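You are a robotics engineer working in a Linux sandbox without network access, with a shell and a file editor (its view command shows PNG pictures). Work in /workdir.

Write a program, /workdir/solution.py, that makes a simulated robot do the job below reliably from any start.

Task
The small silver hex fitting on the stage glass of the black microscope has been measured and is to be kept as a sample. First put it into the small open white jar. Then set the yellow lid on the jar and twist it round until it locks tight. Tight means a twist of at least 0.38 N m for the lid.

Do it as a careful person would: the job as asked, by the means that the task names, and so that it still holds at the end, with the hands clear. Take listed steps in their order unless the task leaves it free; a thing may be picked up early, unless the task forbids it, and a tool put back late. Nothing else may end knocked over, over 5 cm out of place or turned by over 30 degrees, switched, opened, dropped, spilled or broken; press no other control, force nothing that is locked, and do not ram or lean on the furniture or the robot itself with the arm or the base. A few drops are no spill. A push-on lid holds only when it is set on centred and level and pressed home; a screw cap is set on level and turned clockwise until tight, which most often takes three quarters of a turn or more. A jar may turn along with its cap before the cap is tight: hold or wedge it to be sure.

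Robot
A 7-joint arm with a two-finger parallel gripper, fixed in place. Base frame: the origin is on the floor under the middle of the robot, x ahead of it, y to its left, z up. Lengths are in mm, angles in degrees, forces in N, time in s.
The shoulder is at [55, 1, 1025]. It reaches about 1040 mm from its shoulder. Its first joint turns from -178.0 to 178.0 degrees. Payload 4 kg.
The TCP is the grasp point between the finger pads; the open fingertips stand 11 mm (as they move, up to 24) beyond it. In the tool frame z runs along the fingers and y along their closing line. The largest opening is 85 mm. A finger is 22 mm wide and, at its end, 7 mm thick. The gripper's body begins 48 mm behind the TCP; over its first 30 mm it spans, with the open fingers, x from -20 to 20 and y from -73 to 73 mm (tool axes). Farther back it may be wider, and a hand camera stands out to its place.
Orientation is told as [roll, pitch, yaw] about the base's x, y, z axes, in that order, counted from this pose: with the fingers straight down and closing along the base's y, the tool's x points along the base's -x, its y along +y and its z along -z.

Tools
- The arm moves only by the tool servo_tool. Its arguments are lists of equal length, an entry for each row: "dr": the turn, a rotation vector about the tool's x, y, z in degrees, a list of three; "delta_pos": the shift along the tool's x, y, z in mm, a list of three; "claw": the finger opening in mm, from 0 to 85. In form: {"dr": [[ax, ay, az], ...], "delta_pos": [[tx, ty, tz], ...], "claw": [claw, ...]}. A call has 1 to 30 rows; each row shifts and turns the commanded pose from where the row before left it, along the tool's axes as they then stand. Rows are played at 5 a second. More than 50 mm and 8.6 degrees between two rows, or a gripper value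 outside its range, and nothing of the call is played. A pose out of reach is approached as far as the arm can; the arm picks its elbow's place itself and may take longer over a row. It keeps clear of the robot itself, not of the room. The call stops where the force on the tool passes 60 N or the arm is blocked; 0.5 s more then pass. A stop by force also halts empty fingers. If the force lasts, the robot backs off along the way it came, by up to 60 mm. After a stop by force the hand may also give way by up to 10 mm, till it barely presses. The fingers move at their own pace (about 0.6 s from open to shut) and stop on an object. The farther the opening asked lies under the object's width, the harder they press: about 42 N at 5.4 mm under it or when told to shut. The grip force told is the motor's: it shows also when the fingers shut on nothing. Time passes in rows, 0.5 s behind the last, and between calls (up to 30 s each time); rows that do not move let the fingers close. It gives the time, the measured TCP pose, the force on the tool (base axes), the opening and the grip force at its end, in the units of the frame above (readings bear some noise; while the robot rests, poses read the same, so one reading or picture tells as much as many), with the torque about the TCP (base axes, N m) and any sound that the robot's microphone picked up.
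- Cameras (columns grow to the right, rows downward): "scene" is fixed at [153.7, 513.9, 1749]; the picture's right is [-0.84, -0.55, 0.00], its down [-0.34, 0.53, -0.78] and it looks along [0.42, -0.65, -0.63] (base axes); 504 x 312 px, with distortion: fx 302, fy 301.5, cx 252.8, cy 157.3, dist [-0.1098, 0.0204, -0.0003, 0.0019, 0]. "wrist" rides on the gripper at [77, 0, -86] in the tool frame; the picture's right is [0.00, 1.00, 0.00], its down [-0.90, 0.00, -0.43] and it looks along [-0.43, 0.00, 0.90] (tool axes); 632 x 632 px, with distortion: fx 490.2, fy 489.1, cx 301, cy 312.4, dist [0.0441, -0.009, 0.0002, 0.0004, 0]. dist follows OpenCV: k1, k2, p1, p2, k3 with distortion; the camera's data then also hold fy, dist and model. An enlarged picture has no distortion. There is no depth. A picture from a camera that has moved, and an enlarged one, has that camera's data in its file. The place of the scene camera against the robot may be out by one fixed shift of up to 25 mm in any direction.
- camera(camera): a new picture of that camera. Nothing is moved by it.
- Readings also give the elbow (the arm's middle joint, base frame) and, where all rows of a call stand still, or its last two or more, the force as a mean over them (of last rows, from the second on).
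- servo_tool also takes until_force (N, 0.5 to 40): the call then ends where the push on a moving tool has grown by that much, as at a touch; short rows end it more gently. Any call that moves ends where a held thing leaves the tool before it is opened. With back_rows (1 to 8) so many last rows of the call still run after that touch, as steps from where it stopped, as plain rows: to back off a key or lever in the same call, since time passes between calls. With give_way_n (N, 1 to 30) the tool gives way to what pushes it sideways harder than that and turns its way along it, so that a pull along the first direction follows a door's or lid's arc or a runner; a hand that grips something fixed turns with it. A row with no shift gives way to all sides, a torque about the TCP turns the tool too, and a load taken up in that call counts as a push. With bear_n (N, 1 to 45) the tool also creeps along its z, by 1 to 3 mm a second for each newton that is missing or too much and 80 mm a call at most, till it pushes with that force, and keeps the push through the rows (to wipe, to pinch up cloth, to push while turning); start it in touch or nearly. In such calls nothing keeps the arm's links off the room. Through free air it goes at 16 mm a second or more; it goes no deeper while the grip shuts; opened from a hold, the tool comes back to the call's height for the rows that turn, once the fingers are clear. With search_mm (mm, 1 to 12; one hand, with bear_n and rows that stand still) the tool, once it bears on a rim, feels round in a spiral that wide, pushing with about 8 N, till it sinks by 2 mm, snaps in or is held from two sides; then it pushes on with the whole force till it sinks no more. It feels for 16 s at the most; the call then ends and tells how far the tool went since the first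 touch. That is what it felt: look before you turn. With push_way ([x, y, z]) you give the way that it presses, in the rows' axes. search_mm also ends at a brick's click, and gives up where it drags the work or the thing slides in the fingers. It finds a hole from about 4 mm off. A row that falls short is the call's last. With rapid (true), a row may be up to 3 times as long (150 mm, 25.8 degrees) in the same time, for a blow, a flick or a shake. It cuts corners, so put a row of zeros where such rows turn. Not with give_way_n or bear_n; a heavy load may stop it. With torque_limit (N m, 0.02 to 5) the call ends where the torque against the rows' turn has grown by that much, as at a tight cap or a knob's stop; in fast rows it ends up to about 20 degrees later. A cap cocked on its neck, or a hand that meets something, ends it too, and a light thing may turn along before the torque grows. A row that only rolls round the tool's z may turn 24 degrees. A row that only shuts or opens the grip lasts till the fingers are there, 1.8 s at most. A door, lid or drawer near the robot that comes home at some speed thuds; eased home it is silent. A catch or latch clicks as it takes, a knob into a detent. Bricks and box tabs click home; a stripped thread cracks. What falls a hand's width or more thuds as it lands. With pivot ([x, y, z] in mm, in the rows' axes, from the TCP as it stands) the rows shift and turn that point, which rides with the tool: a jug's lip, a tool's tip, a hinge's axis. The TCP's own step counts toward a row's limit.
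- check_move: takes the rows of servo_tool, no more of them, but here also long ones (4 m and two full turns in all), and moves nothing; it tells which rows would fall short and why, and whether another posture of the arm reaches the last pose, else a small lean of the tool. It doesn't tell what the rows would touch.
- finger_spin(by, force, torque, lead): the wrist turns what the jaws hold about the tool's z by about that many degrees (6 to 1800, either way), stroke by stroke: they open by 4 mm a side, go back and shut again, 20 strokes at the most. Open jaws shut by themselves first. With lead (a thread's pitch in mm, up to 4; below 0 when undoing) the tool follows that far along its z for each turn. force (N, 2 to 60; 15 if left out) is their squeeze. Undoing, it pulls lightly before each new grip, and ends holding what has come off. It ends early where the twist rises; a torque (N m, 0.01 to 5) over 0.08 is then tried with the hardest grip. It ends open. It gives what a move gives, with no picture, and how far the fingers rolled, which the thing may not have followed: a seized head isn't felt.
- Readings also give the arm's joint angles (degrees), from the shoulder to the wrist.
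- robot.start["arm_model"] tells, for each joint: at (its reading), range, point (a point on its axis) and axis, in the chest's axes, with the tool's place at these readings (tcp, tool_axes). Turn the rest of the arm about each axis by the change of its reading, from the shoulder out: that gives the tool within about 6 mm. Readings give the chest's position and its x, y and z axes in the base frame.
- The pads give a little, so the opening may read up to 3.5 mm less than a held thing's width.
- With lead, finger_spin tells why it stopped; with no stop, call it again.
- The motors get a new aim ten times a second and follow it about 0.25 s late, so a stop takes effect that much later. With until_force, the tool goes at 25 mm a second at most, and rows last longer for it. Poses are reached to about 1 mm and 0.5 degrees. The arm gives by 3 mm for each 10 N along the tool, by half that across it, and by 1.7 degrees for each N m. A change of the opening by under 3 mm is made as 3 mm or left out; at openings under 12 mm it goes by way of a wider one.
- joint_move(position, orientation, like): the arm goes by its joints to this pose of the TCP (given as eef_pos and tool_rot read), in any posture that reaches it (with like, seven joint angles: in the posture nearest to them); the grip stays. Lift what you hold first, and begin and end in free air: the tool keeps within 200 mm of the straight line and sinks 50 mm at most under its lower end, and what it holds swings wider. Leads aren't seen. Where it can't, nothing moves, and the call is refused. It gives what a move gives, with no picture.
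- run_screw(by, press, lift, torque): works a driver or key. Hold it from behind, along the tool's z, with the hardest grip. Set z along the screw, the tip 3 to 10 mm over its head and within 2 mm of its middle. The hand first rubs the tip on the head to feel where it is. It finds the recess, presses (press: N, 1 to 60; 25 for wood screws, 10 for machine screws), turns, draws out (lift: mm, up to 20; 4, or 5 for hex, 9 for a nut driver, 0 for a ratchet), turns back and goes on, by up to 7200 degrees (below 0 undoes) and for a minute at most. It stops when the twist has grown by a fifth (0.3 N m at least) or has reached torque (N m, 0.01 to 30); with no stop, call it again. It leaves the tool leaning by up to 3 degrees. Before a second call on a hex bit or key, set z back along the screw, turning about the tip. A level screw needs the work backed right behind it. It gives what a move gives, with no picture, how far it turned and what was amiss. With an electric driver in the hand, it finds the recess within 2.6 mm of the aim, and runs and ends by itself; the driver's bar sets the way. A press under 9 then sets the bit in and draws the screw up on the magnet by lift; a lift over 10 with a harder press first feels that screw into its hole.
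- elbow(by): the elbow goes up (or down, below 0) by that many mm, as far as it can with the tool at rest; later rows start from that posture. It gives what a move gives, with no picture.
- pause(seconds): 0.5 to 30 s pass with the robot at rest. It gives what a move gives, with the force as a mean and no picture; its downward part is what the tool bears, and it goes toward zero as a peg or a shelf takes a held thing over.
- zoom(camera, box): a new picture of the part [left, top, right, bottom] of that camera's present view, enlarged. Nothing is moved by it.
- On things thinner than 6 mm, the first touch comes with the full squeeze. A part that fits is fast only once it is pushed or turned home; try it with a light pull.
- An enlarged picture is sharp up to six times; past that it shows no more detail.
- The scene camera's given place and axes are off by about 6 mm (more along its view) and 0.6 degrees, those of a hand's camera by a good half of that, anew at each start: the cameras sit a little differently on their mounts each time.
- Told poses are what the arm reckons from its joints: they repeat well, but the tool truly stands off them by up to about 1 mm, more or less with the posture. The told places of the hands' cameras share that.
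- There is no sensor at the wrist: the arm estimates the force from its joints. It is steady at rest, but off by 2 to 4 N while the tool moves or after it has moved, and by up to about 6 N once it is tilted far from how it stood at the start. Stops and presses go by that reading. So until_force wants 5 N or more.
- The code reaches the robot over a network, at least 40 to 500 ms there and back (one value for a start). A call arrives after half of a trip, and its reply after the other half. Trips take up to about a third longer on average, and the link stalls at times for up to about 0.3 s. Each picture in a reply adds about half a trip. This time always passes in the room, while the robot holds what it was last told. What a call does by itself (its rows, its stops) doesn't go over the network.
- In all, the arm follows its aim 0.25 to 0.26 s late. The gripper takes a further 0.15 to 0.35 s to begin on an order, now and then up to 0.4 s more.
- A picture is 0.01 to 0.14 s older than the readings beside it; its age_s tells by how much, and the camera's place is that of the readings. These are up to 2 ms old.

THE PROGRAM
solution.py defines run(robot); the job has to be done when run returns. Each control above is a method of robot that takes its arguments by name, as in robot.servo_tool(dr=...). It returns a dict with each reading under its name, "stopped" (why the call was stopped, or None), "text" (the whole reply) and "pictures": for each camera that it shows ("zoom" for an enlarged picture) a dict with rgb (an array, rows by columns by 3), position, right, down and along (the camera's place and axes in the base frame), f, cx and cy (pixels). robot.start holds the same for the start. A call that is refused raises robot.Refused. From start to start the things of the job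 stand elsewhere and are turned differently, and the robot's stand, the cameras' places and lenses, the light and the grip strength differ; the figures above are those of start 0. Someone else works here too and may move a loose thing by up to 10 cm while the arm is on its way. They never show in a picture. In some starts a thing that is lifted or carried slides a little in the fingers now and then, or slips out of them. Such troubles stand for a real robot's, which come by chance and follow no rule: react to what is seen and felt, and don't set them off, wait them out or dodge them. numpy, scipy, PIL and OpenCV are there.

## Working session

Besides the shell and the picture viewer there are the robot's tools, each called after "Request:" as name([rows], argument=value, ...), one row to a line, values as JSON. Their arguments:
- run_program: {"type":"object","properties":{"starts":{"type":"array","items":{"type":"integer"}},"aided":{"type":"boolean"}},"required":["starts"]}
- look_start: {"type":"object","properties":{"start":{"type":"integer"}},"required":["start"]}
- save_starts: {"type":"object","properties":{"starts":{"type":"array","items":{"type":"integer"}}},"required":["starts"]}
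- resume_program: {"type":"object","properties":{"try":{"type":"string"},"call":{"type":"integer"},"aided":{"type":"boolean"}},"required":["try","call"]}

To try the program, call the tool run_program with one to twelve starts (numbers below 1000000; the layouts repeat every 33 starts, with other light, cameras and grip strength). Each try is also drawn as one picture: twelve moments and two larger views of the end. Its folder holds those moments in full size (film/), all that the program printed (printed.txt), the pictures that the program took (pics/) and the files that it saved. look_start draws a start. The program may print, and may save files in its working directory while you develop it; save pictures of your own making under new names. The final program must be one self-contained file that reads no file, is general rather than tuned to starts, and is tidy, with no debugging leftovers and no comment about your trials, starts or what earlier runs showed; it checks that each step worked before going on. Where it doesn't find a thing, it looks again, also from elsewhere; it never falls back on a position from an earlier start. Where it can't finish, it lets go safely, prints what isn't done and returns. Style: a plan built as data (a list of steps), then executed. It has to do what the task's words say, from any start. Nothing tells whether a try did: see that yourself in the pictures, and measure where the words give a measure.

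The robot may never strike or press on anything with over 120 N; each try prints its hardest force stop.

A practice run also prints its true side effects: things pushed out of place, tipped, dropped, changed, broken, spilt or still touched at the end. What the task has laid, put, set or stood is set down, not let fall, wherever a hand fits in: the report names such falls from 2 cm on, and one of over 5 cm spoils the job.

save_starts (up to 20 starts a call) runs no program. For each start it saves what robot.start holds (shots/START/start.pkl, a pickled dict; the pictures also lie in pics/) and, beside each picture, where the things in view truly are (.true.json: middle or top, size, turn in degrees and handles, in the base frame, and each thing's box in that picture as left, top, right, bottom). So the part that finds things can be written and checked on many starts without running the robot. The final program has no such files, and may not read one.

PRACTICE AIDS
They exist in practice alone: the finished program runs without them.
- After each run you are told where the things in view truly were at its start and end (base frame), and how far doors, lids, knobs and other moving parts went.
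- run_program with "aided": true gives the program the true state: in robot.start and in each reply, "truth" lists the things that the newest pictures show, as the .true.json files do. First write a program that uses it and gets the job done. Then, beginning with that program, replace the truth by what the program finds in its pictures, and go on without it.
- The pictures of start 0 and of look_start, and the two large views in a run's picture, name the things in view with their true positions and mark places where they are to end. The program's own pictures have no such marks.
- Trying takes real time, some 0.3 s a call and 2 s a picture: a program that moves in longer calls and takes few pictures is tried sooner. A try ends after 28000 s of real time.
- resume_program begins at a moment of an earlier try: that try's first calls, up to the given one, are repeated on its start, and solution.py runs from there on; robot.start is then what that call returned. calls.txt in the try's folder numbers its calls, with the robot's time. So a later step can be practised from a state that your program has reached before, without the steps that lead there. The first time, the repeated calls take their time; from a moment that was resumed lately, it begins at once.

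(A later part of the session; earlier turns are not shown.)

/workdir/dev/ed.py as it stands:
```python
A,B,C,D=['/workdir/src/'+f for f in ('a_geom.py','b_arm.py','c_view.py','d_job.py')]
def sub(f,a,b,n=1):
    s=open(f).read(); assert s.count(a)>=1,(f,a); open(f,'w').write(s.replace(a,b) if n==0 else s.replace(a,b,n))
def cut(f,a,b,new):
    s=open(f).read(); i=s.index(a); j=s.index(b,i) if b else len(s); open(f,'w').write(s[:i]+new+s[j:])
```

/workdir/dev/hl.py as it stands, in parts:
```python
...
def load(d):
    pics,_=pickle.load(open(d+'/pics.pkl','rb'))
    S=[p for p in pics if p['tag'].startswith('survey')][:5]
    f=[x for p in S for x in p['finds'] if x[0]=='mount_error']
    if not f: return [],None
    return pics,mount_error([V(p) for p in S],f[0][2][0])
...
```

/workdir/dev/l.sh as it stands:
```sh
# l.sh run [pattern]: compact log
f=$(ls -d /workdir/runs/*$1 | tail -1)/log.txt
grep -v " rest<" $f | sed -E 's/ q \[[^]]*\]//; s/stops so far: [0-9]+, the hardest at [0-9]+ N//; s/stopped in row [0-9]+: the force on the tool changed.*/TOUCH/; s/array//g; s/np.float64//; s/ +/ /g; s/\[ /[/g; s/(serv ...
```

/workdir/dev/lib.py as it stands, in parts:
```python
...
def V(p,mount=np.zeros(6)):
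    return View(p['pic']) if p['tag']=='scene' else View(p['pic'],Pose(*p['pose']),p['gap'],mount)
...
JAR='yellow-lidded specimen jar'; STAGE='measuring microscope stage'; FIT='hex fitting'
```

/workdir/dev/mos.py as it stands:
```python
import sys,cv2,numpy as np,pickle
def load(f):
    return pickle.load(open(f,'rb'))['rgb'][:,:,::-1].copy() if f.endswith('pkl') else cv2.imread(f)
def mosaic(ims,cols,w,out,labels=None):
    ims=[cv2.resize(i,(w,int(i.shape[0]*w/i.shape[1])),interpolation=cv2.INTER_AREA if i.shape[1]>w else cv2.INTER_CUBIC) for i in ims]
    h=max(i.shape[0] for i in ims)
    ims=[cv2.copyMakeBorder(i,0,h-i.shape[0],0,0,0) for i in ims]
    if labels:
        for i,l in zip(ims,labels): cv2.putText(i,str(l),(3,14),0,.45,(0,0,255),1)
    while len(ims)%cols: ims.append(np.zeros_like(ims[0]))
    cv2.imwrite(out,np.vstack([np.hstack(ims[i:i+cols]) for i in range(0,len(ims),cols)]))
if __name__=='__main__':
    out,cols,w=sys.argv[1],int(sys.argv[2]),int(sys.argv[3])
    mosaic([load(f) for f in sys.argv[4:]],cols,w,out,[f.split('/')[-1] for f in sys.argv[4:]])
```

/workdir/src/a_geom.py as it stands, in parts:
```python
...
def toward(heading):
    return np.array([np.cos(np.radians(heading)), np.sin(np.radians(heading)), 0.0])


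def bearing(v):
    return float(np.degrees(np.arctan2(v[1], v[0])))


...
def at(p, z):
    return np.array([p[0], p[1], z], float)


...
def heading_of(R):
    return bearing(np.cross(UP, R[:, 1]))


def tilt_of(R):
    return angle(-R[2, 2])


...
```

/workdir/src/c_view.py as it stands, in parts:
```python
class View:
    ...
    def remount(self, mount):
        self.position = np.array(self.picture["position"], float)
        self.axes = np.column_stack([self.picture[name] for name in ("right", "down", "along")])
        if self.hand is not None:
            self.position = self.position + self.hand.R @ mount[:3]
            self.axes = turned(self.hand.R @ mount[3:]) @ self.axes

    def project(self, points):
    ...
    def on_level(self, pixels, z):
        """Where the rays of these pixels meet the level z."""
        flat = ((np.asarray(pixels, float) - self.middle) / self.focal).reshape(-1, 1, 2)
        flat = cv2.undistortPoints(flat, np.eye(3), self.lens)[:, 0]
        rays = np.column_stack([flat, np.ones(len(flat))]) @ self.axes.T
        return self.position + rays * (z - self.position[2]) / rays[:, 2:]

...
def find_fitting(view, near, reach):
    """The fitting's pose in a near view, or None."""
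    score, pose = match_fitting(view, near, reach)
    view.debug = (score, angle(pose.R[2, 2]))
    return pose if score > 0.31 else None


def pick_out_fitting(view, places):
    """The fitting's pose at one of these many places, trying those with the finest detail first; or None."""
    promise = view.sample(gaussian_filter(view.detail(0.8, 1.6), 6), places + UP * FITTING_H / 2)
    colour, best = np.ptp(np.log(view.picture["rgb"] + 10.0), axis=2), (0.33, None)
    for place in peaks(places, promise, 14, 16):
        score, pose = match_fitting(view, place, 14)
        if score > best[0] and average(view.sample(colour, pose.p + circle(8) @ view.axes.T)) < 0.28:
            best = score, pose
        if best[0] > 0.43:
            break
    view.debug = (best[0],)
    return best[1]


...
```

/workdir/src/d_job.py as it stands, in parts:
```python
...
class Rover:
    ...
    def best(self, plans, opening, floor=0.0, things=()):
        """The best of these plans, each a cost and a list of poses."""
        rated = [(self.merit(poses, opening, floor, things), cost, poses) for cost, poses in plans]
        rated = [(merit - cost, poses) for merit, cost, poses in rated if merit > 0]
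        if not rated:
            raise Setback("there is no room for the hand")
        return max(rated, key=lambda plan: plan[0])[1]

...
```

```bash
cd /workdir; cat dev/harness.py | head -80; cat dev/mk.sh; cat dev/tw.py; python dev/tw.py 074 | cut -c1-260 | head -80
```

```text
import pickle, sys, time, traceback
_run = run
ATTEMPTS = 9
def run(robot):
    sys.stdout = open('log.txt', 'w', buffering=1)
    np.set_printoptions(precision=1, suppress=True, linewidth=220)
    pics, T, G = [], {}, globals()
    short = {'hex fitting': 'fit', 'yellow-lidded specimen jar': 'jar', 'lid': 'lid'}
    def who(n=3):
        return '<'.join(f.name for f in traceback.extract_stack()[::-1] if f.name not in ('who', 'call', 'look', 'play', '<genexpr>', 'wrapped', 'run', '<module>', '_run_code', '_run_module_as_main'))[:70]
    def note(r):
        for t in r.get('truth') or []: T[t['name']] = t
    def truth(r):
        out = []
        d = {short[t['name']]: t for t in r.get('truth') or [] if t['name'] in short}
        for n, t in d.items(): out.append(f"{n}{[int(v) for v in t['centre']]}y{t.get('yaw'):.0f}t{t.get('tilt')}")
        if 'jar' in d and 'lid' in d and d['lid']['centre'][2] > 950: out.append(f"REL {wrap(d['lid']['yaw'] - d['jar']['yaw']):.0f}")
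        return ' '.join(out)
    note(robot.start); print('start', truth(robot.start))
    class Spy:
        start, Refused, n = robot.start, robot.Refused, 0
        def __getattr__(s, name):
            def call(**kw):
                Spy.n += 1
                try: r = getattr(robot, name)(**kw)
                except robot.Refused as e:
                    print(Spy.n, name, 'REFUSED', str(e)[:150], who()); raise
                if name == 'check_move':
                    if 'would fall short' in r: print(Spy.n, 'check_move SHORT', r['text'][:200].replace('\n', ' '), who())
                elif name == 'zoom': pass
                elif name == 'camera':
                    note(r); print(Spy.n, f'PIC {len(pics)}', who(), '|', truth(r))
                    pics.append(dict(tag=who(), pic=r['pictures'][kw['camera']], pose=tuple(job[0].arm.pose), truth=r.get('truth'), gap=job[0].arm.gap, mount=job[0].mount if job else None, finds=[], site=(job[0].site.origin, job[0].site.yaw) if job[0].site else None))
                else:
                    R = Rotation.from_euler('xyz', r['tool_rot'], degrees=True).as_matrix() @ TOOL_AT_ZERO
                    extra = [l for l in r['text'].split('\n') if l.split(':')[0] not in ('t', 'eef_pos', 'tool_rot', 'wrist_force', 'mean force', 'ft_torque', 'finger_gap', 'finger_force', 'joint angles', 'elbow', 'chest position', 'chest axes', "joints allow a turn about the tool's z of")]
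                    print(Spy.n, f"t{r['t']:.0f}", name[:5], '<'.join(who().split('<')[:3]), np.array(r['eef_pos']), f"h{heading_of(R):.1f} t{np.degrees(np.arccos(np.clip(-R[2,2],-1,1))):.1f} r{np.degrees(R[2,1]):.1f}", 'F', np.array(r['wrist_force']), 'Tz', r['ft_torque'][2], 'g', r['finger_gap'], r['finger_force'], 'q', np.round(r['joint angles']).astype(int), ' '.join(extra)[:130])
                return r
            return call
    def spy(name):
        f = G[name]
        def wrapped(view, *a):
            t = time.process_time(); r = f(view, *a); v = view[0] if isinstance(view, list) else view
            s = r if not isinstance(r, (Pose, Site)) else (r.origin, round(r.yaw, 1)) if isinstance(r, Site) else (r.p, 'axis', np.degrees(r.R[:2, 2]))
            print('   ', name, s, [round(float(x), 2) for x in getattr(v, 'debug', ())], f'{time.process_time() - t:.1f}s')
            if pics: pics[-1]['finds'].append((name, tuple(r) if isinstance(r, Pose) else (r.origin, r.yaw) if isinstance(r, Site) else r, [tuple(x) if isinstance(x, Pose) else x for x in a if not isinstance(x, Site)]))
            return r
        G[name] = wrapped
    for name in [n for n in G if n.startswith('find_') and n not in ('find_loose_lid', 'find_capped_jar')] + ['pick_out_fitting', 'mount_error', 'jar_shows', 'jar_is_filled']: spy(name)
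    job = []; init = Job.__init__
    def keep(self, r): init(self, r); job.append(self)
    Job.__init__ = keep
    def probe(self, *v):
        if 'truth' in robot.start and 'PROBES' in G:
            Spy.n += 1; print('# probe', np.array(v), truth(robot.camera(camera='wrist')))
        else: print('# probe', np.array(v))
    Job.probe = probe
    def plain(v):
        if isinstance(v, Pose): return ('Pose', v.p, v.R)
        if isinstance(v, Hold): return ('Hold',) + tuple(map(plain, v))
        if isinstance(v, Site): return ('Site', v.origin, v.yaw)
        if isinstance(v, dict): return v.copy()
        if isinstance(v, tuple): return ('tuple',) + tuple(map(plain, v))
        return v
    def fancy(v):
        if isinstance(v, tuple): return Pose(*v[1:]) if v[0] == 'Pose' else Site(*v[1:]) if v[0] == 'Site' else Hold(*map(fancy, v[1:])) if v[0] == 'Hold' else tuple(map(fancy, v[1:]))
        return v
    states = {}
    def marked(step):
        def action(j):
            print('STEP', step.name, 'call', Spy.n)
            states[Spy.n] = dict(step=step.name, job={k: plain(v) for k, v in j.__dict__.items() if k not in ('robot', 'arm', 'kinematics')}, claw=j.arm.claw,
                start={**{k: Spy.start[k] for k in ('arm_model', 'chest position')}, **{k: v for k, v in j.arm.reading.items() if k not in ('pictures', 'truth')}})
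            pickle.dump(states, open('states.pkl', 'wb'))
            step.action(j)
        return step._replace(action=action)
    PLAN[:] = map(marked, PLAN)
    if 'STATE' in G:
cd /workdir; cat src/*.py "$@" > solution.py; python -m pyflakes solution.py 2>/dev/null; python -c "import ast;ast.parse(open('solution.py').read())"
# tw.py runs: per twist: touch height, vision error, forces, REL
import sys,glob,re,numpy as np
for r in sys.argv[1:]:
  for d in sorted(glob.glob(f'/workdir/runs/{r}_start*'),key=lambda d:int(d.split('start')[1])):
    L=open(d+'/log.txt').read().split('\n')
    idx=[i for i,l in enumerate(L) if l.startswith('STEP twist')]
    for i in idx:
        j=next((k for k in range(i+1,len(L)) if L[k].startswith('STEP')),len(L))
        B=L[i:j]; rel=[int(m[1]) for l in B for m in [re.search(r'REL (-?\d+)',l)] if m]
        tr=[np.array(eval(m[1])) for l in B for m in [re.search(r'lid(\[[^]]*\])',l)] if m and 'PIC' in l]
        se=[np.array(m[1].split(),float) for l in B for m in [re.search(r'find_lid \[([^]]*)\]',l)] if m]
        z=[float(m[1].split()[2]) for l in B for m in [re.search(r'feel<tighten\S* \[([^]]*)\]',l)] if m]
        zs=[float(m[1].split()[2]) for l in B for m in [re.search(r'twist<tighten\S* \[([^]]*)\]',l)] if m]
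        pr=[np.array(m[1].split(),float) for l in B for m in [re.search(r'# probe \[([^]]*)\]',l)] if m]
        if not z or not pr: continue
        print(d.split('/')[-1],'z',z,'err',(se[0]-tr[0]-0.5*np.sign(tr[0]))[:2].round(1) if tr else '','REL',rel,'moved',(se[-1]-se[0])[:2].round(0),'sink %.1f'%(z[-1]-min(zs)))
        print('     T',' '.join('%.0f'%p[4] for p in pr),'| s',' '.join('%.0f'%p[5] for p in pr))
```

```bash
cd /workdir; sed -i "s/feel<tighten/feel<t[a-z_]*edge/" dev/tw.py; python dev/tw.py 074 | cut -c1-260 | head -80; sh dev/l.sh 074_start2 "not as it was|find_fitting|pick_out|PIC.*fit\[" 200 | head -20
```

```text
074_start2 z [988.3, 991.6] err [-1.8  4.9] REL [37, 25] moved [-4. -4.] sink 1.3
     T 17 28 36 44 50 52 52 | s 3 4 6 7 8 9 10
074_start2 z [987.9, 991.3] err [-1.7  4.3] REL [25, 24] moved [-3. -4.] sink 0.7
     T 18 31 40 51 56 59 | s 1 2 2 2 2 2
074_start8 z [993.0] err [0.3 1.1] REL [1, -10] moved [ 0. -6.] sink 2.5
     T 12 24 35 38 40 28 | s 1 3 5 7 11 17
074_start8 z [992.7] err [0.9 1.6] REL [-10, -12] moved [-1. -6.] sink 2.4
     T 13 28 39 47 49 49 46 44 21 | s 1 1 2 3 4 5 7 10 18
074_start8 z [993.3] err [0.6 0.7] REL [-12, -12] moved [ 0. -5.] sink 2.1
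     T 14 28 36 41 41 28 | s 1 2 4 6 8 15
074_start8 z [993.0] err [-0.3  0.6] REL [-12, -15] moved [-1. -5.] sink 3.1
     T 14 29 40 46 48 46 34 41 20 | s 0 2 2 3 5 7 11 14 22
074_start12 z [993.8] err [ 0.5 -0.3] REL [121, 108] moved [-0. -4.] sink 3.0
     T 15 25 33 31 30 30 | s 2 5 7 10 14 19
074_start12 z [993.0] err [ 0.2 -0.7] REL [108, 106] moved [ 0. -6.] sink 2.1
     T 20 33 40 45 48 46 44 30 | s 2 4 5 6 8 8 10 15
074_start12 z [993.7] err [ 0.4 -0.6] REL [106, 106] moved [ -2. -10.] sink 2.3
     T 13 26 38 45 49 33 28 | s 2 4 6 7 9 13 18
074_start13 z [992.9] err [-1.   1.1] REL [157, 144] moved [ -1. -10.] sink 1.9
     T 14 26 39 45 47 43 39 | s 1 3 4 6 8 10 14
074_start13 z [992.1] err [-1.3  0.7] REL [144, 143] moved [ 1. -5.] sink 0.6
     T 14 30 41 49 57 56 | s 3 4 4 4 4 4
074_start15 z [992.6] err [0.2 0.8] REL [-90, -102] moved [-0. -7.] sink 2.6
     T 18 30 39 44 47 46 42 25 | s 2 3 4 6 8 9 12 18
074_start15 z [993.1] err [-0.6  0.9] REL [-102, -105] moved [ 1. -5.] sink 1.4
     T 14 27 37 43 44 38 44 42 | s 1 2 3 5 7 12 13 16
4 PIC 0 find_microscope<action fit[328, -718, 1155]y-107t0 jar[424, -482, 943]y18t0
7 PIC 1 find_microscope<action fit[328, -718, 1155]y-107t0 jar[424, -482, 943]y18t0
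10 PIC 2 find_microscope<action fit[328, -718, 1155]y-107t0 jar[424, -482, 943]y18t0
13 PIC 3 survey_counter<action fit[328, -718, 1155]y-107t0 jar[424, -482, 943]y18t0 lid[569, -328, 921]y-135t0
16 PIC 4 survey_counter<action fit[328, -718, 1155]y-107t0 jar[424, -482, 943]y18t0 lid[569, -328, 921]y-135t0
19 PIC 5 survey_counter<action fit[328, -718, 1155]y-107t0 jar[424, -482, 943]y18t0 lid[569, -328, 921]y-135t0
22 PIC 6 survey_counter<action fit[328, -718, 1155]y-107t0 jar[424, -482, 943]y18t0 lid[569, -328, 921]y-135t0
25 PIC 7 survey_counter<action fit[328, -718, 1155]y-107t0 jar[424, -482, 943]y18t0 lid[569, -328, 921]y-135t0
29 PIC 8 carry_jar<move_jar<make_room<action fit[328, -718, 1155]y-107t0 jar[424, -482, 943]y18t0 lid[569, -328, 921]y-135t0
32 PIC 9 carry_jar<move_jar<make_room<action fit[328, -718, 1155]y-107t0 jar[424, -482, 943]y18t0 lid[569, -328, 921]y-135t0
41 PIC 10 set_jar_down<move_jar<make_room<action fit[328, -718, 1155]y-107t0 jar[462, -381, 943]y23t0 lid[569, -328, 921]y-135t0
47 PIC 11 seek<locate_fitting<action fit[328, -718, 1155]y-107t0 jar[462, -381, 943]y23t0
 pick_out_fitting (([328.4, -714.2, 1155. ]), 'axis', ([0., 0.])) [0.6] 6.5s
51 PIC 12 grasp_fitting<take_fitting<action fit[328, -718, 1155]y-107t0 jar[462, -381, 943]y23t0
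 find_fitting None [0.42, 180.0] 0.3s
take the fitting: the fitting is not as it was
57 PIC 13 look_down_on_jar<locate_fitting<action fit[328, -718, 1155]y-107t0 jar[462, -381, 943]y23t0 lid[569, -328, 921]y-135t0
62 PIC 14 seek<locate_fitting<action fit[328, -718, 1155]y-107t0 jar[462, -381, 943]y23t0
 pick_out_fitting (([328.1, -714. , 1155. ]), 'axis', ([0., 0.])) [0.56] 6.5s
66 PIC 15 grasp_fitting<take_fitting<action fit[328, -718, 1155]y-107t0 jar[462, -381, 943]y23t0
```

```bash
cd /workdir; grep -E "mount_error|find_jar|find_lid|find_fitting|PIC|pick_out" runs/074_start2/log.txt | sed -e 's/<[a-z_<]*action//' | cut -c1-170 | head -70; cat dev/sum.py
```

```text
4 PIC 0 find_microscope | fit[328, -718, 1155]y-107t0 jar[424, -482, 943]y18t0
7 PIC 1 find_microscope | fit[328, -718, 1155]y-107t0 jar[424, -482, 943]y18t0
10 PIC 2 find_microscope | fit[328, -718, 1155]y-107t0 jar[424, -482, 943]y18t0
13 PIC 3 survey_counter | fit[328, -718, 1155]y-107t0 jar[424, -482, 943]y18t0 lid[569, -328, 921]y-135t0
16 PIC 4 survey_counter | fit[328, -718, 1155]y-107t0 jar[424, -482, 943]y18t0 lid[569, -328, 921]y-135t0
19 PIC 5 survey_counter | fit[328, -718, 1155]y-107t0 jar[424, -482, 943]y18t0 lid[569, -328, 921]y-135t0
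22 PIC 6 survey_counter | fit[328, -718, 1155]y-107t0 jar[424, -482, 943]y18t0 lid[569, -328, 921]y-135t0
25 PIC 7 survey_counter | fit[328, -718, 1155]y-107t0 jar[424, -482, 943]y18t0 lid[569, -328, 921]y-135t0
    mount_error [ 0.7 -2.8 -1.8 -0.2 -0.1  0.4] [10.0, 1749.0, 0.5, -0.96, 0.39, -0.31, -1.05, -1.88] 2.5s
    find_lid [ 567.6 -326.7  921.5] [0.77, 0.59] 0.0s
    find_jar None [0.11] 1.0s
    find_jar None [0.18] 1.0s
    find_jar None [0.32] 0.9s
    find_jar [ 425.  -476.4  972. ] [0.8] 0.8s
29 PIC 8 carry_jar | fit[328, -718, 1155]y-107t0 jar[424, -482, 943]y18t0 lid[569, -328, 921]y-135t0
    find_jar [ 424. -479.  972.] [0.77] 0.1s
32 PIC 9 carry_jar | fit[328, -718, 1155]y-107t0 jar[424, -482, 943]y18t0 lid[569, -328, 921]y-135t0
    find_jar [ 423.4 -478.7  972. ] [0.79] 0.0s
41 PIC 10 set_jar_down | fit[328, -718, 1155]y-107t0 jar[462, -381, 943]y23t0 lid[569, -328, 921]y-135t0
    find_jar [ 460.9 -378.5  972. ] [0.78] 0.1s
47 PIC 11 seek | fit[328, -718, 1155]y-107t0 jar[462, -381, 943]y23t0
    pick_out_fitting (array([ 328.4, -714.2, 1155. ]), 'axis', array([0., 0.])) [0.6] 6.5s
51 PIC 12 grasp_fitting | fit[328, -718, 1155]y-107t0 jar[462, -381, 943]y23t0
    find_fitting None [0.42, 180.0] 0.3s
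57 PIC 13 look_down_on_jar | fit[328, -718, 1155]y-107t0 jar[462, -381, 943]y23t0 lid[569, -328, 921]y-135t0
    find_jar [ 461.7 -378.7  972. ] [0.78] 0.1s
62 PIC 14 seek | fit[328, -718, 1155]y-107t0 jar[462, -381, 943]y23t0
    pick_out_fitting (array([ 328.1, -714. , 1155. ]), 'axis', array([0., 0.])) [0.56] 6.5s
66 PIC 15 grasp_fitting | fit[328, -718, 1155]y-107t0 jar[462, -381, 943]y23t0
    find_fitting (array([ 327.6, -715.5, 1155. ]), 'axis', array([0., 0.])) [0.58, 0.0] 0.6s
74 PIC 16 bottle_fitting | fit[503, -303, 1011]y-118t0 jar[462, -381, 943]y23t0 lid[569, -328, 921]y-135t0
    find_jar [ 461.1 -377.4  972. ] [0.79] 0.1s
77 PIC 17 bottle_fitting | fit[460, -381, 1002]y-118t0 jar[462, -381, 943]y23t0 lid[569, -328, 921]y-135t0
85 PIC 18 look_down_on_jar | fit[460, -379, 933]y-120t0 jar[463, -373, 943]y25t0 lid[569, -328, 921]y-135t0
    find_jar [ 463.3 -371.3  972. ] [0.78] 0.1s
89 PIC 19 take_lid | fit[460, -379, 933]y-120t0 jar[463, -373, 943]y25t0 lid[569, -328, 921]y-135t0
    find_lid [ 567.8 -325.4  921.5] [0.8, 0.59] 0.0s
96 PIC 20 set_lid_on | fit[460, -379, 933]y-120t0 jar[463, -373, 943]y25t0 lid[433, -404, 1015]y-55t0 REL -80
    find_jar [ 463.6 -370.7  972. ] [0.8] 0.1s
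123 PIC 21 carry_jar | fit[465, -368, 933]y84t0 jar[464, -374, 943]y-131t0 lid[464, -374, 968]y-95t0 REL 36
    find_lid [ 463.6 -371.9  968.5] [0.8, 0.7] 0.0s
126 PIC 22 carry_jar | fit[465, -368, 933]y84t0 jar[464, -374, 943]y-131t0 lid[464, -374, 968]y-95t0 REL 36
    find_lid [ 463.7 -372.1  968.5] [0.8, 0.7] 0.0s
138 PIC 23 set_jar_down | fit[302, -579, 933]y67t0 jar[300, -582, 943]y-147t0 lid[300, -582, 968]y-110t0 REL 37
    find_lid [ 300.2 -580.3  968.5] [0.8, 0.69] 0.0s
144 PIC 24 tighten_lid | fit[302, -579, 933]y67t0 jar[300, -582, 943]y-147t0 lid[300, -582, 968]y-110t0 REL 37
    find_lid [ 298.7 -577.6  968.5] [0.8, 0.55] 0.0s
164 PIC 25 tighten_lid | fit[298, -584, 933]y62t0 jar[295, -586, 943]y-152t0 lid[296, -586, 968]y-127t0 REL 25
    find_lid [ 294.7 -581.8  968.5] [0.8, 0.57] 0.0s
167 PIC 26 tighten_lid | fit[298, -584, 933]y62t0 jar[295, -586, 943]y-152t0 lid[296, -586, 968]y-127t0 REL 25
    find_lid [ 294.8 -582.2  968.5] [0.8, 0.55] 0.0s
186 PIC 27 tighten_lid | fit[295, -588, 933]y61t0 jar[292, -591, 943]y-153t0 lid[292, -591, 968]y-129t0 REL 24
    find_lid [ 291.4 -586.   968.5] [0.8, 0.54] 0.0s
190 PIC 28 carry_jar | fit[295, -588, 933]y61t0 jar[292, -591, 943]y-153t0 lid[292, -591, 968]y-129t0 REL 24
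    find_lid [ 292.8 -588.8  968.5] [0.8, 0.65] 0.0s
193 PIC 29 carry_jar | fit[295, -588, 933]y61t0 jar[292, -591, 943]y-153t0 lid[292, -591, 968]y-129t0 REL 24
    find_lid [ 292.5 -589.2  968.5] [0.8, 0.66] 0.0s
202 PIC 30 set_jar_down | fit[434, -478, 933]y-18t0 jar[430, -476, 943]y128t0 lid[430, -476, 968]y153t0 REL 25
    find_lid [ 430.  -474.1  968.5] [0.79, 0.67] 0.0s
# sum.py NNN : one block per try of that run number
import sys,glob,re
for d in sorted(glob.glob(f'/workdir/runs/{sys.argv[1]}_start*'),key=lambda d:int(d.split('start')[1])):
    L=open(d+'/log.txt').read().split('\n'); step=None; rel={}
    out=[]
    for l in L:
        if l.startswith('STEP'): step=l[5:].split(' call')[0]
        m=re.search(r'REL (-?\d+)',l)
        if m: rel.setdefault(step,[]).append(int(m[1]))
        if re.match(r'^[a-z][a-z ]*: |Not done|Traceback|\w*Error|The lid bore',l): out.append(l.replace('the arm did not get there','').replace('; the commanded pose is now the measured one','').replace('The lid bore a twist of','T')[:130])
    a=rel.get('wedge the jar',[None])[0]; b=(rel.get('put the jar back') or rel.get('twist the lid tight') or [None])[-1]
    fill=[re.search(r'(True|False) \[([\d.]+)',l).group(2) for l in L if 'jar_is_filled' in l and '[' in l]
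    grip=max([float(m[1]) for l in L for m in [re.search(r' g 4\d\.\d (\d+\.\d)',l)] if m] or [0])
    steps=''.join(l.split()[1][0] if 'back' not in l else 'B' for l in L if l.startswith('STEP'))
    print(d.split('/')[-1],steps,f'grip {grip:.0f} fill',','.join(fill),'REL',a,b,'+%d'%((a-b+180)%360-180) if None not in (a,b) else '', 'DONE' if 'lid is tight' in L[-2] else 'FAIL','|',' | '.join(out))
```

```bash
cd /workdir; cat dev/lib.py | head -40; ls runs | awk -F_ '{print $1}' | uniq -c | tail -22 | tr '\n' ' '; ls dev
```

```text
import glob,pickle,json,time,sys
exec(''.join(open(f).read() for f in sorted(glob.glob('/workdir/src/*.py'))))
np.set_printoptions(precision=2,suppress=True,linewidth=200)
sys.path.insert(0,'/workdir/dev')
from mos import mosaic
def TT(s):
    T={}
    for c in('scene','wrist'):
        for t in json.load(open(f'/workdir/shots/{s}/pics/000_{c}.true.json'))['things']: T.setdefault(t['name'],t)
    return T
def V(p,mount=np.zeros(6)):
    return View(p['pic']) if p['tag']=='scene' else View(p['pic'],Pose(*p['pose']),p['gap'],mount)
SH=np.array([60,0,1025.])
JAR='yellow-lidded specimen jar'; STAGE='measuring microscope stage'; FIT='hex fitting'
      1 053       1 054       1 055       1 056       1 057       1 058       1 059       1 060       1 061       1 062       1 063       1 064       6 065       6 066       3 067       6 068       1 069       6 070       8 071       1 072       1 073       6 074 acc.py
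acc2.py
acc3.py
base.py
cal1.py
cal2.py
cal3.py
cal4.py
cal5.py
cal6.py
cal7.py
cal8.py
cal9.py
comp.py
drop.py
e1.py
e10.py
e11.py
e12.py
e13.py
e14.py
e15.py
e16.py
e17.py
e18.py
e2.py
e3.py
e4.py
e5.py
e6.py
e7.py
e8.py
e9.py
ed.py
fd.py
fev.py
fit2.py
fov.py
fset.pkl
fset.py
fshow.py
g.sh
harness.py
hf.py
hl.py
hl2.py
hl3.py
holds.py
l.sh
lay.py
lay2.py
lay3.py
lay4.py
lay5.py
lay6.py
lay7.py
lay8.py
lay9.py
layouts.pkl
lg.sh
lib.py
lp.py
lp2.py
lp3.py
lp4.py
lp5.py
lp6.py
lp7.py
m1.py
m2.py
m3.py
m4.py
m5.py
m6.py
m7.py
mk.sh
mock.py
mos.py
mounts.pkl
mv.py
pv.py
r1.py
res.py
sites.pkl
sites2.pkl
slide.py
src_v1
src_v2
src_v3
src_v4
src_v5
src_v6
state.py
stop.py
sum.py
t1.py
t10.py
t11.py
t12.py
t2.py
t3.py
t4.py
t5.py
t6.py
t7.py
t8.py
t9.py
tw.py
v1.py
v2.py
v3.py
v4.py
v5.py
v6.py
v7.py
x1.py
x10.py
x11.py
x12.py
x13.py
x14.py
x2.py
x3.py
x4.py
x5.py
x6.py
x7.py
x8.py
x9.py
y0.py
y1.py
y2.py
y3.py
```

```bash
cd /workdir; cat > dev/err.py <<'E'
# err.py runs : vision error per try (along heading, across) for jar/lid finds, and the mount that fits the truth
exec(open('/workdir/dev/lib.py').read())
for r in sys.argv[1:]:
  for d in sorted(glob.glob(f'/workdir/runs/{r}_start*'),key=lambda d:int(d.split('start')[1])):
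    try: P=pickle.load(open(d+'/pics.pkl','rb'))
    except Exception as e: continue
    E=[];obs=[]
    for p in P:
        if not p['truth']: continue
        T={t['name']:np.array(t['centre'],float) for t in p['truth']}
        for n,res,a in p['finds']:
            if res is None or n not in('find_jar','find_lid','find_fitting') or 'survey' in p['tag'] or 'seek' in p['tag']: continue
            k={'find_jar':JAR,'find_lid':'lid','find_fitting':FIT}[n]
            if k not in T: continue
            res=res[0] if n=='find_fitting' else res
            e=(res-T[k])[:2]; h=heading_of(p['pose'][1])
            if np.linalg.norm(e)>12: continue
            E.append((e@toward(h)[:2],e@toward(h+90)[:2],tilt_of(p['pose'][1])))
            v=V(p,p['mount']); obs.append((v,v.project(res),at(T[k],res[2])))
    if len(E)<5: continue
    E=np.array(E); m=P[-1]['mount']
    print(d.split('/')[-1],len(E),'along %.1f±%.1f across %.1f±%.1f max %.1f'%(E[:,0].mean(),E[:,0].std(),E[:,1].mean(),E[:,1].std(),np.hypot(E[:,0],E[:,1]).max()),'mount',m.round(1))
E
python dev/err.py 065 066 067 068 070 071 074; grep -h mount_error runs/07[014]_*/log.txt | cut -c1-130
```

```text
    mount_error [ 0.7 -2.9  0.8  0.1 -0.1  0.6] [10.0, 1551.0, 0.31, 0.53, -1.05, 0.78, 0.64, -0.28] 0.9s
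    mount_error [ 1.8  0.9  1.   0.3 -0.3 -0.3] [10.0, 1819.0, 0.24, 0.43, -0.71, 0.75, 0.35, -0.39] 0.7s
    mount_error [ 3.3  1.7 -8.3  0.2 -0.4  0. ] [10.0, 1597.0, 0.38, -0.49, -1.06, 0.99, -0.53, -1.21] 0.9s
    mount_error [ 1.9 -3.2 -2.5  0.2 -0.2 -0.5] [10.0, 1733.0, 0.53, -1.22, 0.7, -0.26, -1.83, -2.08] 0.8s
    mount_error [-3.  -1.6 -5.   0.8 -0.2 -1.3] [10.0, 1717.0, 0.14, -0.11, 0.55, -0.06, -0.61, -0.57] 0.8s
    mount_error [ 2.   1.6  1.  -0.1 -0.3 -0.3] [10.0, 1647.0, 0.25, -0.46, -0.39, 0.43, -0.7, -0.86] 0.7s
    mount_error [-0.4 -3.5  0.7  0.1  0.   0.5] [10.0, 1553.0, 0.2, 0.5, -0.28, 0.13, 0.57, 0.14] 1.7s
    mount_error [ 0.5  0.3  0.7  0.1 -0.1 -0.2] [10.0, 1799.0, 0.14, 0.38, -0.03, -0.0, 0.36, 0.25] 1.7s
    mount_error [ 2.1  0.   2.4 -0.4 -0.2  0.2] [10.0, 1869.0, 0.21, -0.31, 0.13, -0.43, -0.02, 0.46] 2.0s
    mount_error [ 0.6 -3.  -1.9 -0.2 -0.1  0.5] [10.0, 1779.0, 0.48, -1.03, 0.3, -0.31, -1.01, -1.76] 1.7s
    mount_error [-2.9 -1.5  2.9  0.1 -0.1 -0.2] [10.0, 1703.0, 0.14, 0.21, 0.19, -0.2, 0.16, 0.01] 2.0s
    mount_error [-3.2 -0.5 -3.  -0.2 -0.1  0.1] [10.0, 1541.0, 0.24, 0.55, -0.03, -0.08, 0.65, 0.1] 1.7s
    mount_error [-3.7 -1.2 -4.5  0.4 -0.1 -0.1] [10.0, 1707.0, 0.17, 0.39, -0.16, 0.11, 0.37, -0.12] 1.8s
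    mount_error [ 0.6  1.4  0.6 -0.1 -0.1 -0.2] [10.0, 1609.0, 0.08, -0.03, 0.11, -0.08, -0.1, -0.0] 1.7s
    mount_error [ 2.3  0.3  2.5 -0.4 -0.2  0.2] [10.0, 1849.0, 0.14, 0.03, 0.2, -0.33, 0.15, 0.39] 1.8s
    mount_error [-0.   1.5 -9.4  0.2  0.2 -0. ] [10.0, 1623.0, 0.09, -0.03, -0.15, 0.18, 0.03, -0.78] 1.9s
    mount_error [-2.4  2.4  2.5  0.1  0.   0. ] [10.0, 1829.0, 0.13, 0.41, 0.03, -0.05, 0.32, 0.26] 1.6s
    mount_error [ 0.6  2.  -3.1  0.1 -0.2 -0.2] [10.0, 1493.0, 0.11, 0.04, 0.26, -0.22, -0.09, 0.46] 1.6s
    mount_error [ 0.7 -2.8 -1.8 -0.2 -0.1  0.4] [10.0, 1749.0, 0.5, -0.96, 0.39, -0.31, -1.05, -1.88] 2.5s
    mount_error [-3.7 -1.2 -4.4  0.4 -0.1 -0.1] [10.0, 1705.0, 0.18, 0.43, -0.29, 0.29, 0.38, -0.31] 1.6sTraceback (most recent call last):
  File "/workdir/dev/err.py", line 9, in <module>
    if not p['truth']: continue
           ~^^^^^^^^^
TypeError: list indices must be integers or slices, not str
```

```bash
cd /workdir; tail -25 dev/harness.py | cut -c1-200; cat dev/pv.py | head -20
```

```text
        if isinstance(v, tuple): return ('tuple',) + tuple(map(plain, v))
        return v
    def fancy(v):
        if isinstance(v, tuple): return Pose(*v[1:]) if v[0] == 'Pose' else Site(*v[1:]) if v[0] == 'Site' else Hold(*map(fancy, v[1:])) if v[0] == 'Hold' else tuple(map(fancy, v[1:]))
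        return v
    states = {}
    def marked(step):
        def action(j):
            print('STEP', step.name, 'call', Spy.n)
            states[Spy.n] = dict(step=step.name, job={k: plain(v) for k, v in j.__dict__.items() if k not in ('robot', 'arm', 'kinematics')}, claw=j.arm.claw,
                start={**{k: Spy.start[k] for k in ('arm_model', 'chest position')}, **{k: v for k, v in j.arm.reading.items() if k not in ('pictures', 'truth')}})
            pickle.dump(states, open('states.pkl', 'wb'))
            step.action(j)
        return step._replace(action=action)
    PLAN[:] = map(marked, PLAN)
    if 'STATE' in G:
        import base64
        st = pickle.loads(base64.b64decode(STATE)); Spy.start = st['start']; Spy.n = st['n']
        def keep(self, r):
            init(self, r); job.append(self); self.arm.claw = st['claw']
            for k, v in st['job'].items(): setattr(self, k, fancy(v))
        Job.__init__ = keep
    try: _run(Spy())
    except Exception: traceback.print_exc(file=sys.stdout)
    finally: pickle.dump((pics, T), open('pics.pkl', 'wb'))
# pv.py run idx... : mosaic of logged pictures
import sys,pickle,glob,cv2
sys.path.insert(0,'/workdir/dev')
from mos import mosaic
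r=glob.glob(f'/workdir/runs/*{sys.argv[1]}')[-1]
pics,T=pickle.load(open(r+'/pics.pkl','rb'))
idx=[int(i) for i in sys.argv[2:]] or range(len(pics))
n=len(idx); cols=min(n,4 if n<=12 else 6); w=min(632,1700//cols)
mosaic([pics[i]['pic']['rgb'][:,:,::-1].copy() for i in idx],cols,w,'/workdir/pics/m.png',[f"{i} {pics[i]['tag'][:22]}" for i in idx])
```

```bash
cd /workdir; sed -i "s/P=pickle.load(open(d+'\/pics.pkl','rb'))/P=pickle.load(open(d+'\/pics.pkl','rb'))[0]/" dev/err.py; python dev/err.py 065 066 067 068 070 071 074
```

```text
065_start0 9 along 0.4±0.6 across -0.2±0.6 max 1.5 mount [-3.6  0.3  2.2 -0.   0.2  0.4]
065_start3 5 along -0.5±0.4 across 0.8±0.3 max 1.3 mount [-1.4  4.1 -3.1  0.4  0.3  0.6]
065_start4 5 along -1.0±0.7 across -0.3±0.3 max 2.0 mount [-1.1 -1.9  0.8  0.1  0.1 -0.1]
065_start5 14 along -1.0±0.4 across 0.3±0.7 max 1.7 mount [-5.5 -0.8 10.8  0.3  0.5 -0.1]
066_start1 33 along -2.4±1.7 across -0.1±0.5 max 5.0 mount [-2.3 -2.  -0.4  0.2  0.3 -0.4]
066_start2 11 along -4.0±0.5 across -1.9±1.4 max 6.3 mount [-1.7 -1.1 -3.8 -0.1  0.4  0.9]
066_start3 6 along -0.7±0.3 across 0.3±0.2 max 1.2 mount [-1.   4.2 -2.8  0.4  0.2  0.6]
066_start7 12 along 0.4±0.9 across 1.2±0.6 max 2.3 mount [-2.1 -1.5 -3.4 -0.2 -0.2 -0.2]
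066_start12 9 along -0.0±0.6 across -0.2±0.3 max 0.9 mount [ 2.8  0.7  1.6 -0.3 -0.3  0. ]
067_start4 22 along -0.2±0.5 across -0.1±0.5 max 1.1 mount [-0.7 -1.6  2.8  0.1 -0.1  0. ]
067_start7 13 along 0.5±0.5 across 0.7±0.7 max 1.9 mount [-2.2 -0.9 -3.5  0.  -0.2 -0.5]
068_start0 14 along 0.5±0.7 across -0.2±0.4 max 1.9 mount [-3.2 -0.5  1.8  0.   0.2  0. ]
068_start1 16 along 0.5±0.9 across 0.2±0.7 max 1.8 mount [ 0.  -2.6  3.4 -0.1 -0.3 -0.2]
068_start2 27 along 0.6±1.9 across 0.7±2.2 max 4.8 mount [ 3.7 -3.5 -1.6 -0.3 -0.5  0.4]
068_start3 13 along -0.5±0.5 across 0.1±1.0 max 2.3 mount [-0.9  3.8 -1.3  0.8  0.1 -0.5]
068_start4 17 along 0.3±0.7 across -0.5±0.7 max 2.6 mount [-0.  -1.4  3.2  0.2 -0.2  0.1]
068_start5 17 along 0.3±0.6 across -0.2±0.6 max 1.8 mount [-3.8  0.3 10.5  0.5  0.3 -0.1]
071_start2 22 along -1.7±1.1 across -0.5±2.1 max 4.8 mount [ 0.6 -3.  -1.9 -0.2 -0.1  0.5]
071_start6 18 along -0.2±0.5 across 0.2±0.4 max 1.4 mount [-2.9 -1.5  2.9  0.1 -0.1 -0.2]
071_start7 20 along -0.4±0.7 across 0.7±0.5 max 2.3 mount [-3.2 -0.5 -3.  -0.2 -0.1  0.1]
071_start8 11 along -0.0±0.8 across -0.1±0.3 max 2.2 mount [-3.7 -1.2 -4.5  0.4 -0.1 -0.1]
071_start9 20 along -0.2±0.6 across -0.1±0.5 max 1.6 mount [ 0.6  1.4  0.6 -0.1 -0.1 -0.2]
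071_start10 15 along -0.5±0.4 across 0.1±0.5 max 1.5 mount [-0.4 -3.5  0.7  0.1  0.   0.5]
071_start11 17 along 0.0±0.5 across 0.5±0.7 max 1.6 mount [ 0.5  0.3  0.7  0.1 -0.1 -0.2]
071_start12 8 along -0.6±0.3 across 0.4±0.4 max 1.6 mount [ 2.1  0.   2.4 -0.4 -0.2  0.2]
074_start2 19 along -1.4±1.0 across -0.8±2.4 max 5.0 mount [ 0.7 -2.8 -1.8 -0.2 -0.1  0.4]
074_start8 23 along -0.0±0.7 across 0.2±0.7 max 1.8 mount [-3.7 -1.2 -4.4  0.4 -0.1 -0.1]
074_start12 23 along -0.1±0.5 across 0.2±0.6 max 1.7 mount [ 2.3  0.3  2.5 -0.4 -0.2  0.2]
074_start13 22 along -0.6±0.5 across -0.2±0.6 max 1.7 mount [-0.   1.5 -9.4  0.2  0.2 -0. ]
074_start14 13 along -0.8±0.4 across 0.3±0.2 max 1.3 mount [-2.4  2.4  2.5  0.1  0.   0. ]
074_start15 18 along -0.1±0.6 across -0.0±0.4 max 1.0 mount [ 0.6  2.  -3.1  0.1 -0.2 -0.2]
```

```bash
cd /workdir; cat > dev/err2.py <<'E'
exec(open('/workdir/dev/lib.py').read())
for d in sys.argv[1:]:
    P=pickle.load(open(f'/workdir/runs/{d}/pics.pkl','rb'))[0]
    obs=[]
    for p in P:
        if not p['truth']: continue
        T={t['name']:np.array(t['centre'],float) for t in p['truth']}
        for n,res,a in p['finds']:
            if res is None or n not in('find_jar','find_lid','find_fitting','pick_out_fitting') or 'survey' in p['tag']: continue
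            k={'find_jar':JAR,'find_lid':'lid'}.get(n,FIT)
            if k not in T: continue
            res=res[0] if k==FIT else res
            e=(res-T[k])[:2]; h=heading_of(p['pose'][1])
            v=V(p,p['mount']); ray=res-v.position
            print(p['tag'][:14],n[5:],res.round(0),'e',e.round(1),'h%.0f t%.0f'%(h,tilt_of(p['pose'][1])),'ray %.0f dip %.0f d %.0f'%(bearing(ray),np.degrees(np.arctan2(-ray[2],np.hypot(*ray[:2]))),np.linalg.norm(ray)))
            obs.append((v,v.project(res),at(T[k],res[2])))
    def f(x,free):
        x=x*free; out=[]
        for v,u,t in obs:
            v.remount(P[-1]['mount']+x[:6]); out.append((v.on_level([u],t[2]+x[8])[0]-t)[:2]-x[6:8])
        return np.concatenate(out+[x*0.02])
    for name,free in (('none',[0]*9),('mount',[1]*6+[0]*3),('xy',[0]*6+[1,1,0]),('xyz',[0]*6+[1]*3),('all',[1]*9)):
        r=least_squares(f,np.zeros(9),args=(np.array(free),)); print(name,(r.x*free).round(1),'rms %.2f'%np.sqrt((r.fun[:-9]**2).mean()))
E
python dev/err2.py 074_start2; python dev/err2.py 068_start2 071_start2 074_start13 | grep rms
```

```text
carry_jar<move jar [ 424. -479.  972.] e [-0.  3.] h-135 t30 ray -139 dip 86 d 228
carry_jar<move jar [ 423. -479.  972.] e [-0.6  3.3] h-135 t30 ray -138 dip 84 d 177
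set_jar_down<m jar [ 461. -379.  972.] e [-1.1  2.5] h-129 t30 ray -146 dip 85 d 178
seek<locate_fi out_fitting [ 328. -714. 1155.] e [0.4 3.8] h-91 t65 ray -110 dip 50 d 254
look_down_on_j jar [ 462. -379.  972.] e [-0.3  2.3] h-43 t0 ray 141 dip 78 d 150
seek<locate_fi out_fitting [ 328. -714. 1155.] e [0.1 4. ] h-104 t65 ray -105 dip 48 d 260
grasp_fitting< fitting [ 328. -716. 1155.] e [-0.4  2.5] h-109 t60 ray -111 dip 58 d 188
bottle_fitting jar [ 461. -377.  972.] e [-0.9  3.6] h-120 t60 ray -120 dip 51 d 221
look_down_on_j jar [ 463. -371.  972.] e [0.3 1.7] h-43 t0 ray 132 dip 76 d 150
take_lid<actio lid [ 568. -325.  922.] e [-1.2  2.6] h-33 t0 ray 149 dip 74 d 186
set_lid_on<act jar [ 464. -371.  972.] e [0.6 2.3] h47 t1 ray -127 dip 78 d 151
carry_jar<wedg lid [ 464. -372.  968.] e [-0.4  2.1] h-21 t30 ray -21 dip 86 d 231
carry_jar<wedg lid [ 464. -372.  968.] e [-0.3  1.9] h-21 t30 ray -23 dip 85 d 181
set_jar_down<w lid [ 300. -580.  968.] e [0.2 1.7] h-33 t30 ray -52 dip 85 d 193
tighten_lid<ac lid [ 299. -578.  968.] e [-1.3  4.4] h-142 t40 ray -78 dip 61 d 203
tighten_lid<ac lid [ 295. -582.  968.] e [-1.3  4.2] h-142 t40 ray -82 dip 60 d 197
tighten_lid<ac lid [ 295. -582.  968.] e [-1.2  3.8] h-142 t40 ray -78 dip 60 d 205
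tighten_lid<ac lid [ 291. -586.  968.] e [-0.6  5. ] h-142 t40 ray -80 dip 59 d 197
carry_jar<move lid [ 293. -589.  968.] e [0.8 2.2] h-51 t30 ray -64 dip 86 d 231
carry_jar<move lid [ 293. -589.  968.] e [0.5 1.8] h-51 t30 ray -61 dip 84 d 182
set_jar_down<m lid [ 430. -474.  968.] e [0.  1.9] h-129 t30 ray -136 dip 85 d 181
none [0. 0. 0. 0. 0. 0. 0. 0. 0.] rms 2.21
mount [-1.   3.7 -6.7  1.6  1.4 -0.5  0.   0.   0. ] rms 1.59
xy [ 0.   0.   0.   0.   0.  -0.  -0.3  2.9  0. ] rms 0.83
xyz [ 0.  -0.  -0.   0.   0.  -0.  -0.5  2.4 -2. ] rms 0.65
all [-0.2 -0.2 -5.1  0.4  0.5 -0.5  0.   2.8 -0.9] rms 0.45
none [0. 0. 0. 0. 0. 0. 0. 0. 0.] rms 2.11
mount [-7.   4.1 -7.4  1.1  2.5  0.1  0.   0.   0. ] rms 1.84
xy [0.  0.  0.  0.  0.  0.  0.8 2.1 0. ] rms 1.42
xyz [ 0.   0.   0.   0.  -0.   0.   0.6  1.8 -2.3] rms 1.33
all [-1.2  1.2 -4.   0.7  0.2 -0.4  0.3  3.  -1.5] rms 0.61
none [0. 0. 0. 0. 0. 0. 0. 0. 0.] rms 2.10
mount [ 1.2  4.3 -7.2  1.9  0.9 -1.1  0.   0.   0. ] rms 1.46
xy [ 0.   0.   0.   0.   0.   0.  -0.2  2.6  0. ] rms 0.96
xyz [ 0.   0.   0.  -0.  -0.  -0.  -0.2  2.3 -1.2] rms 0.88
all [ 0.7 -1.4 -5.9 -0.2  0.4 -0.2 -0.1  2.6 -1. ] rms 0.66
none [0. 0. 0. 0. 0. 0. 0. 0. 0.] rms 0.71
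mount [ 0.9  2.8 -0.1  0.9 -0.1 -0.   0.   0.   0. ] rms 0.44
xy [ 0.   0.   0.   0.   0.   0.  -0.8  0.2  0. ] rms 0.44
xyz [ 0.  -0.  -0.  -0.  -0.   0.  -0.8  0.1 -0.1] rms 0.44
all [ 0.3  1.6 -0.8  0.6  0.1  0.  -0.5  0.4  0.5] rms 0.35
```

```bash
cd /workdir; cat > /tmp/e.py <<'E'
exec(open('dev/ed.py').read())
sub(C,"return pose if score > 0.31 else None","return pose if score > 0.33 else None")
sub(C,"(0.33, None)","(0.35, None)")
sub(C,"if best[0] > 0.43:","if best[0] > 0.45:")
E
python /tmp/e.py; mkdir -p dev/src_v7; cp src/*.py dev/src_v7; sh dev/mk.sh dev/harness.py
```

```text
(no output)
```

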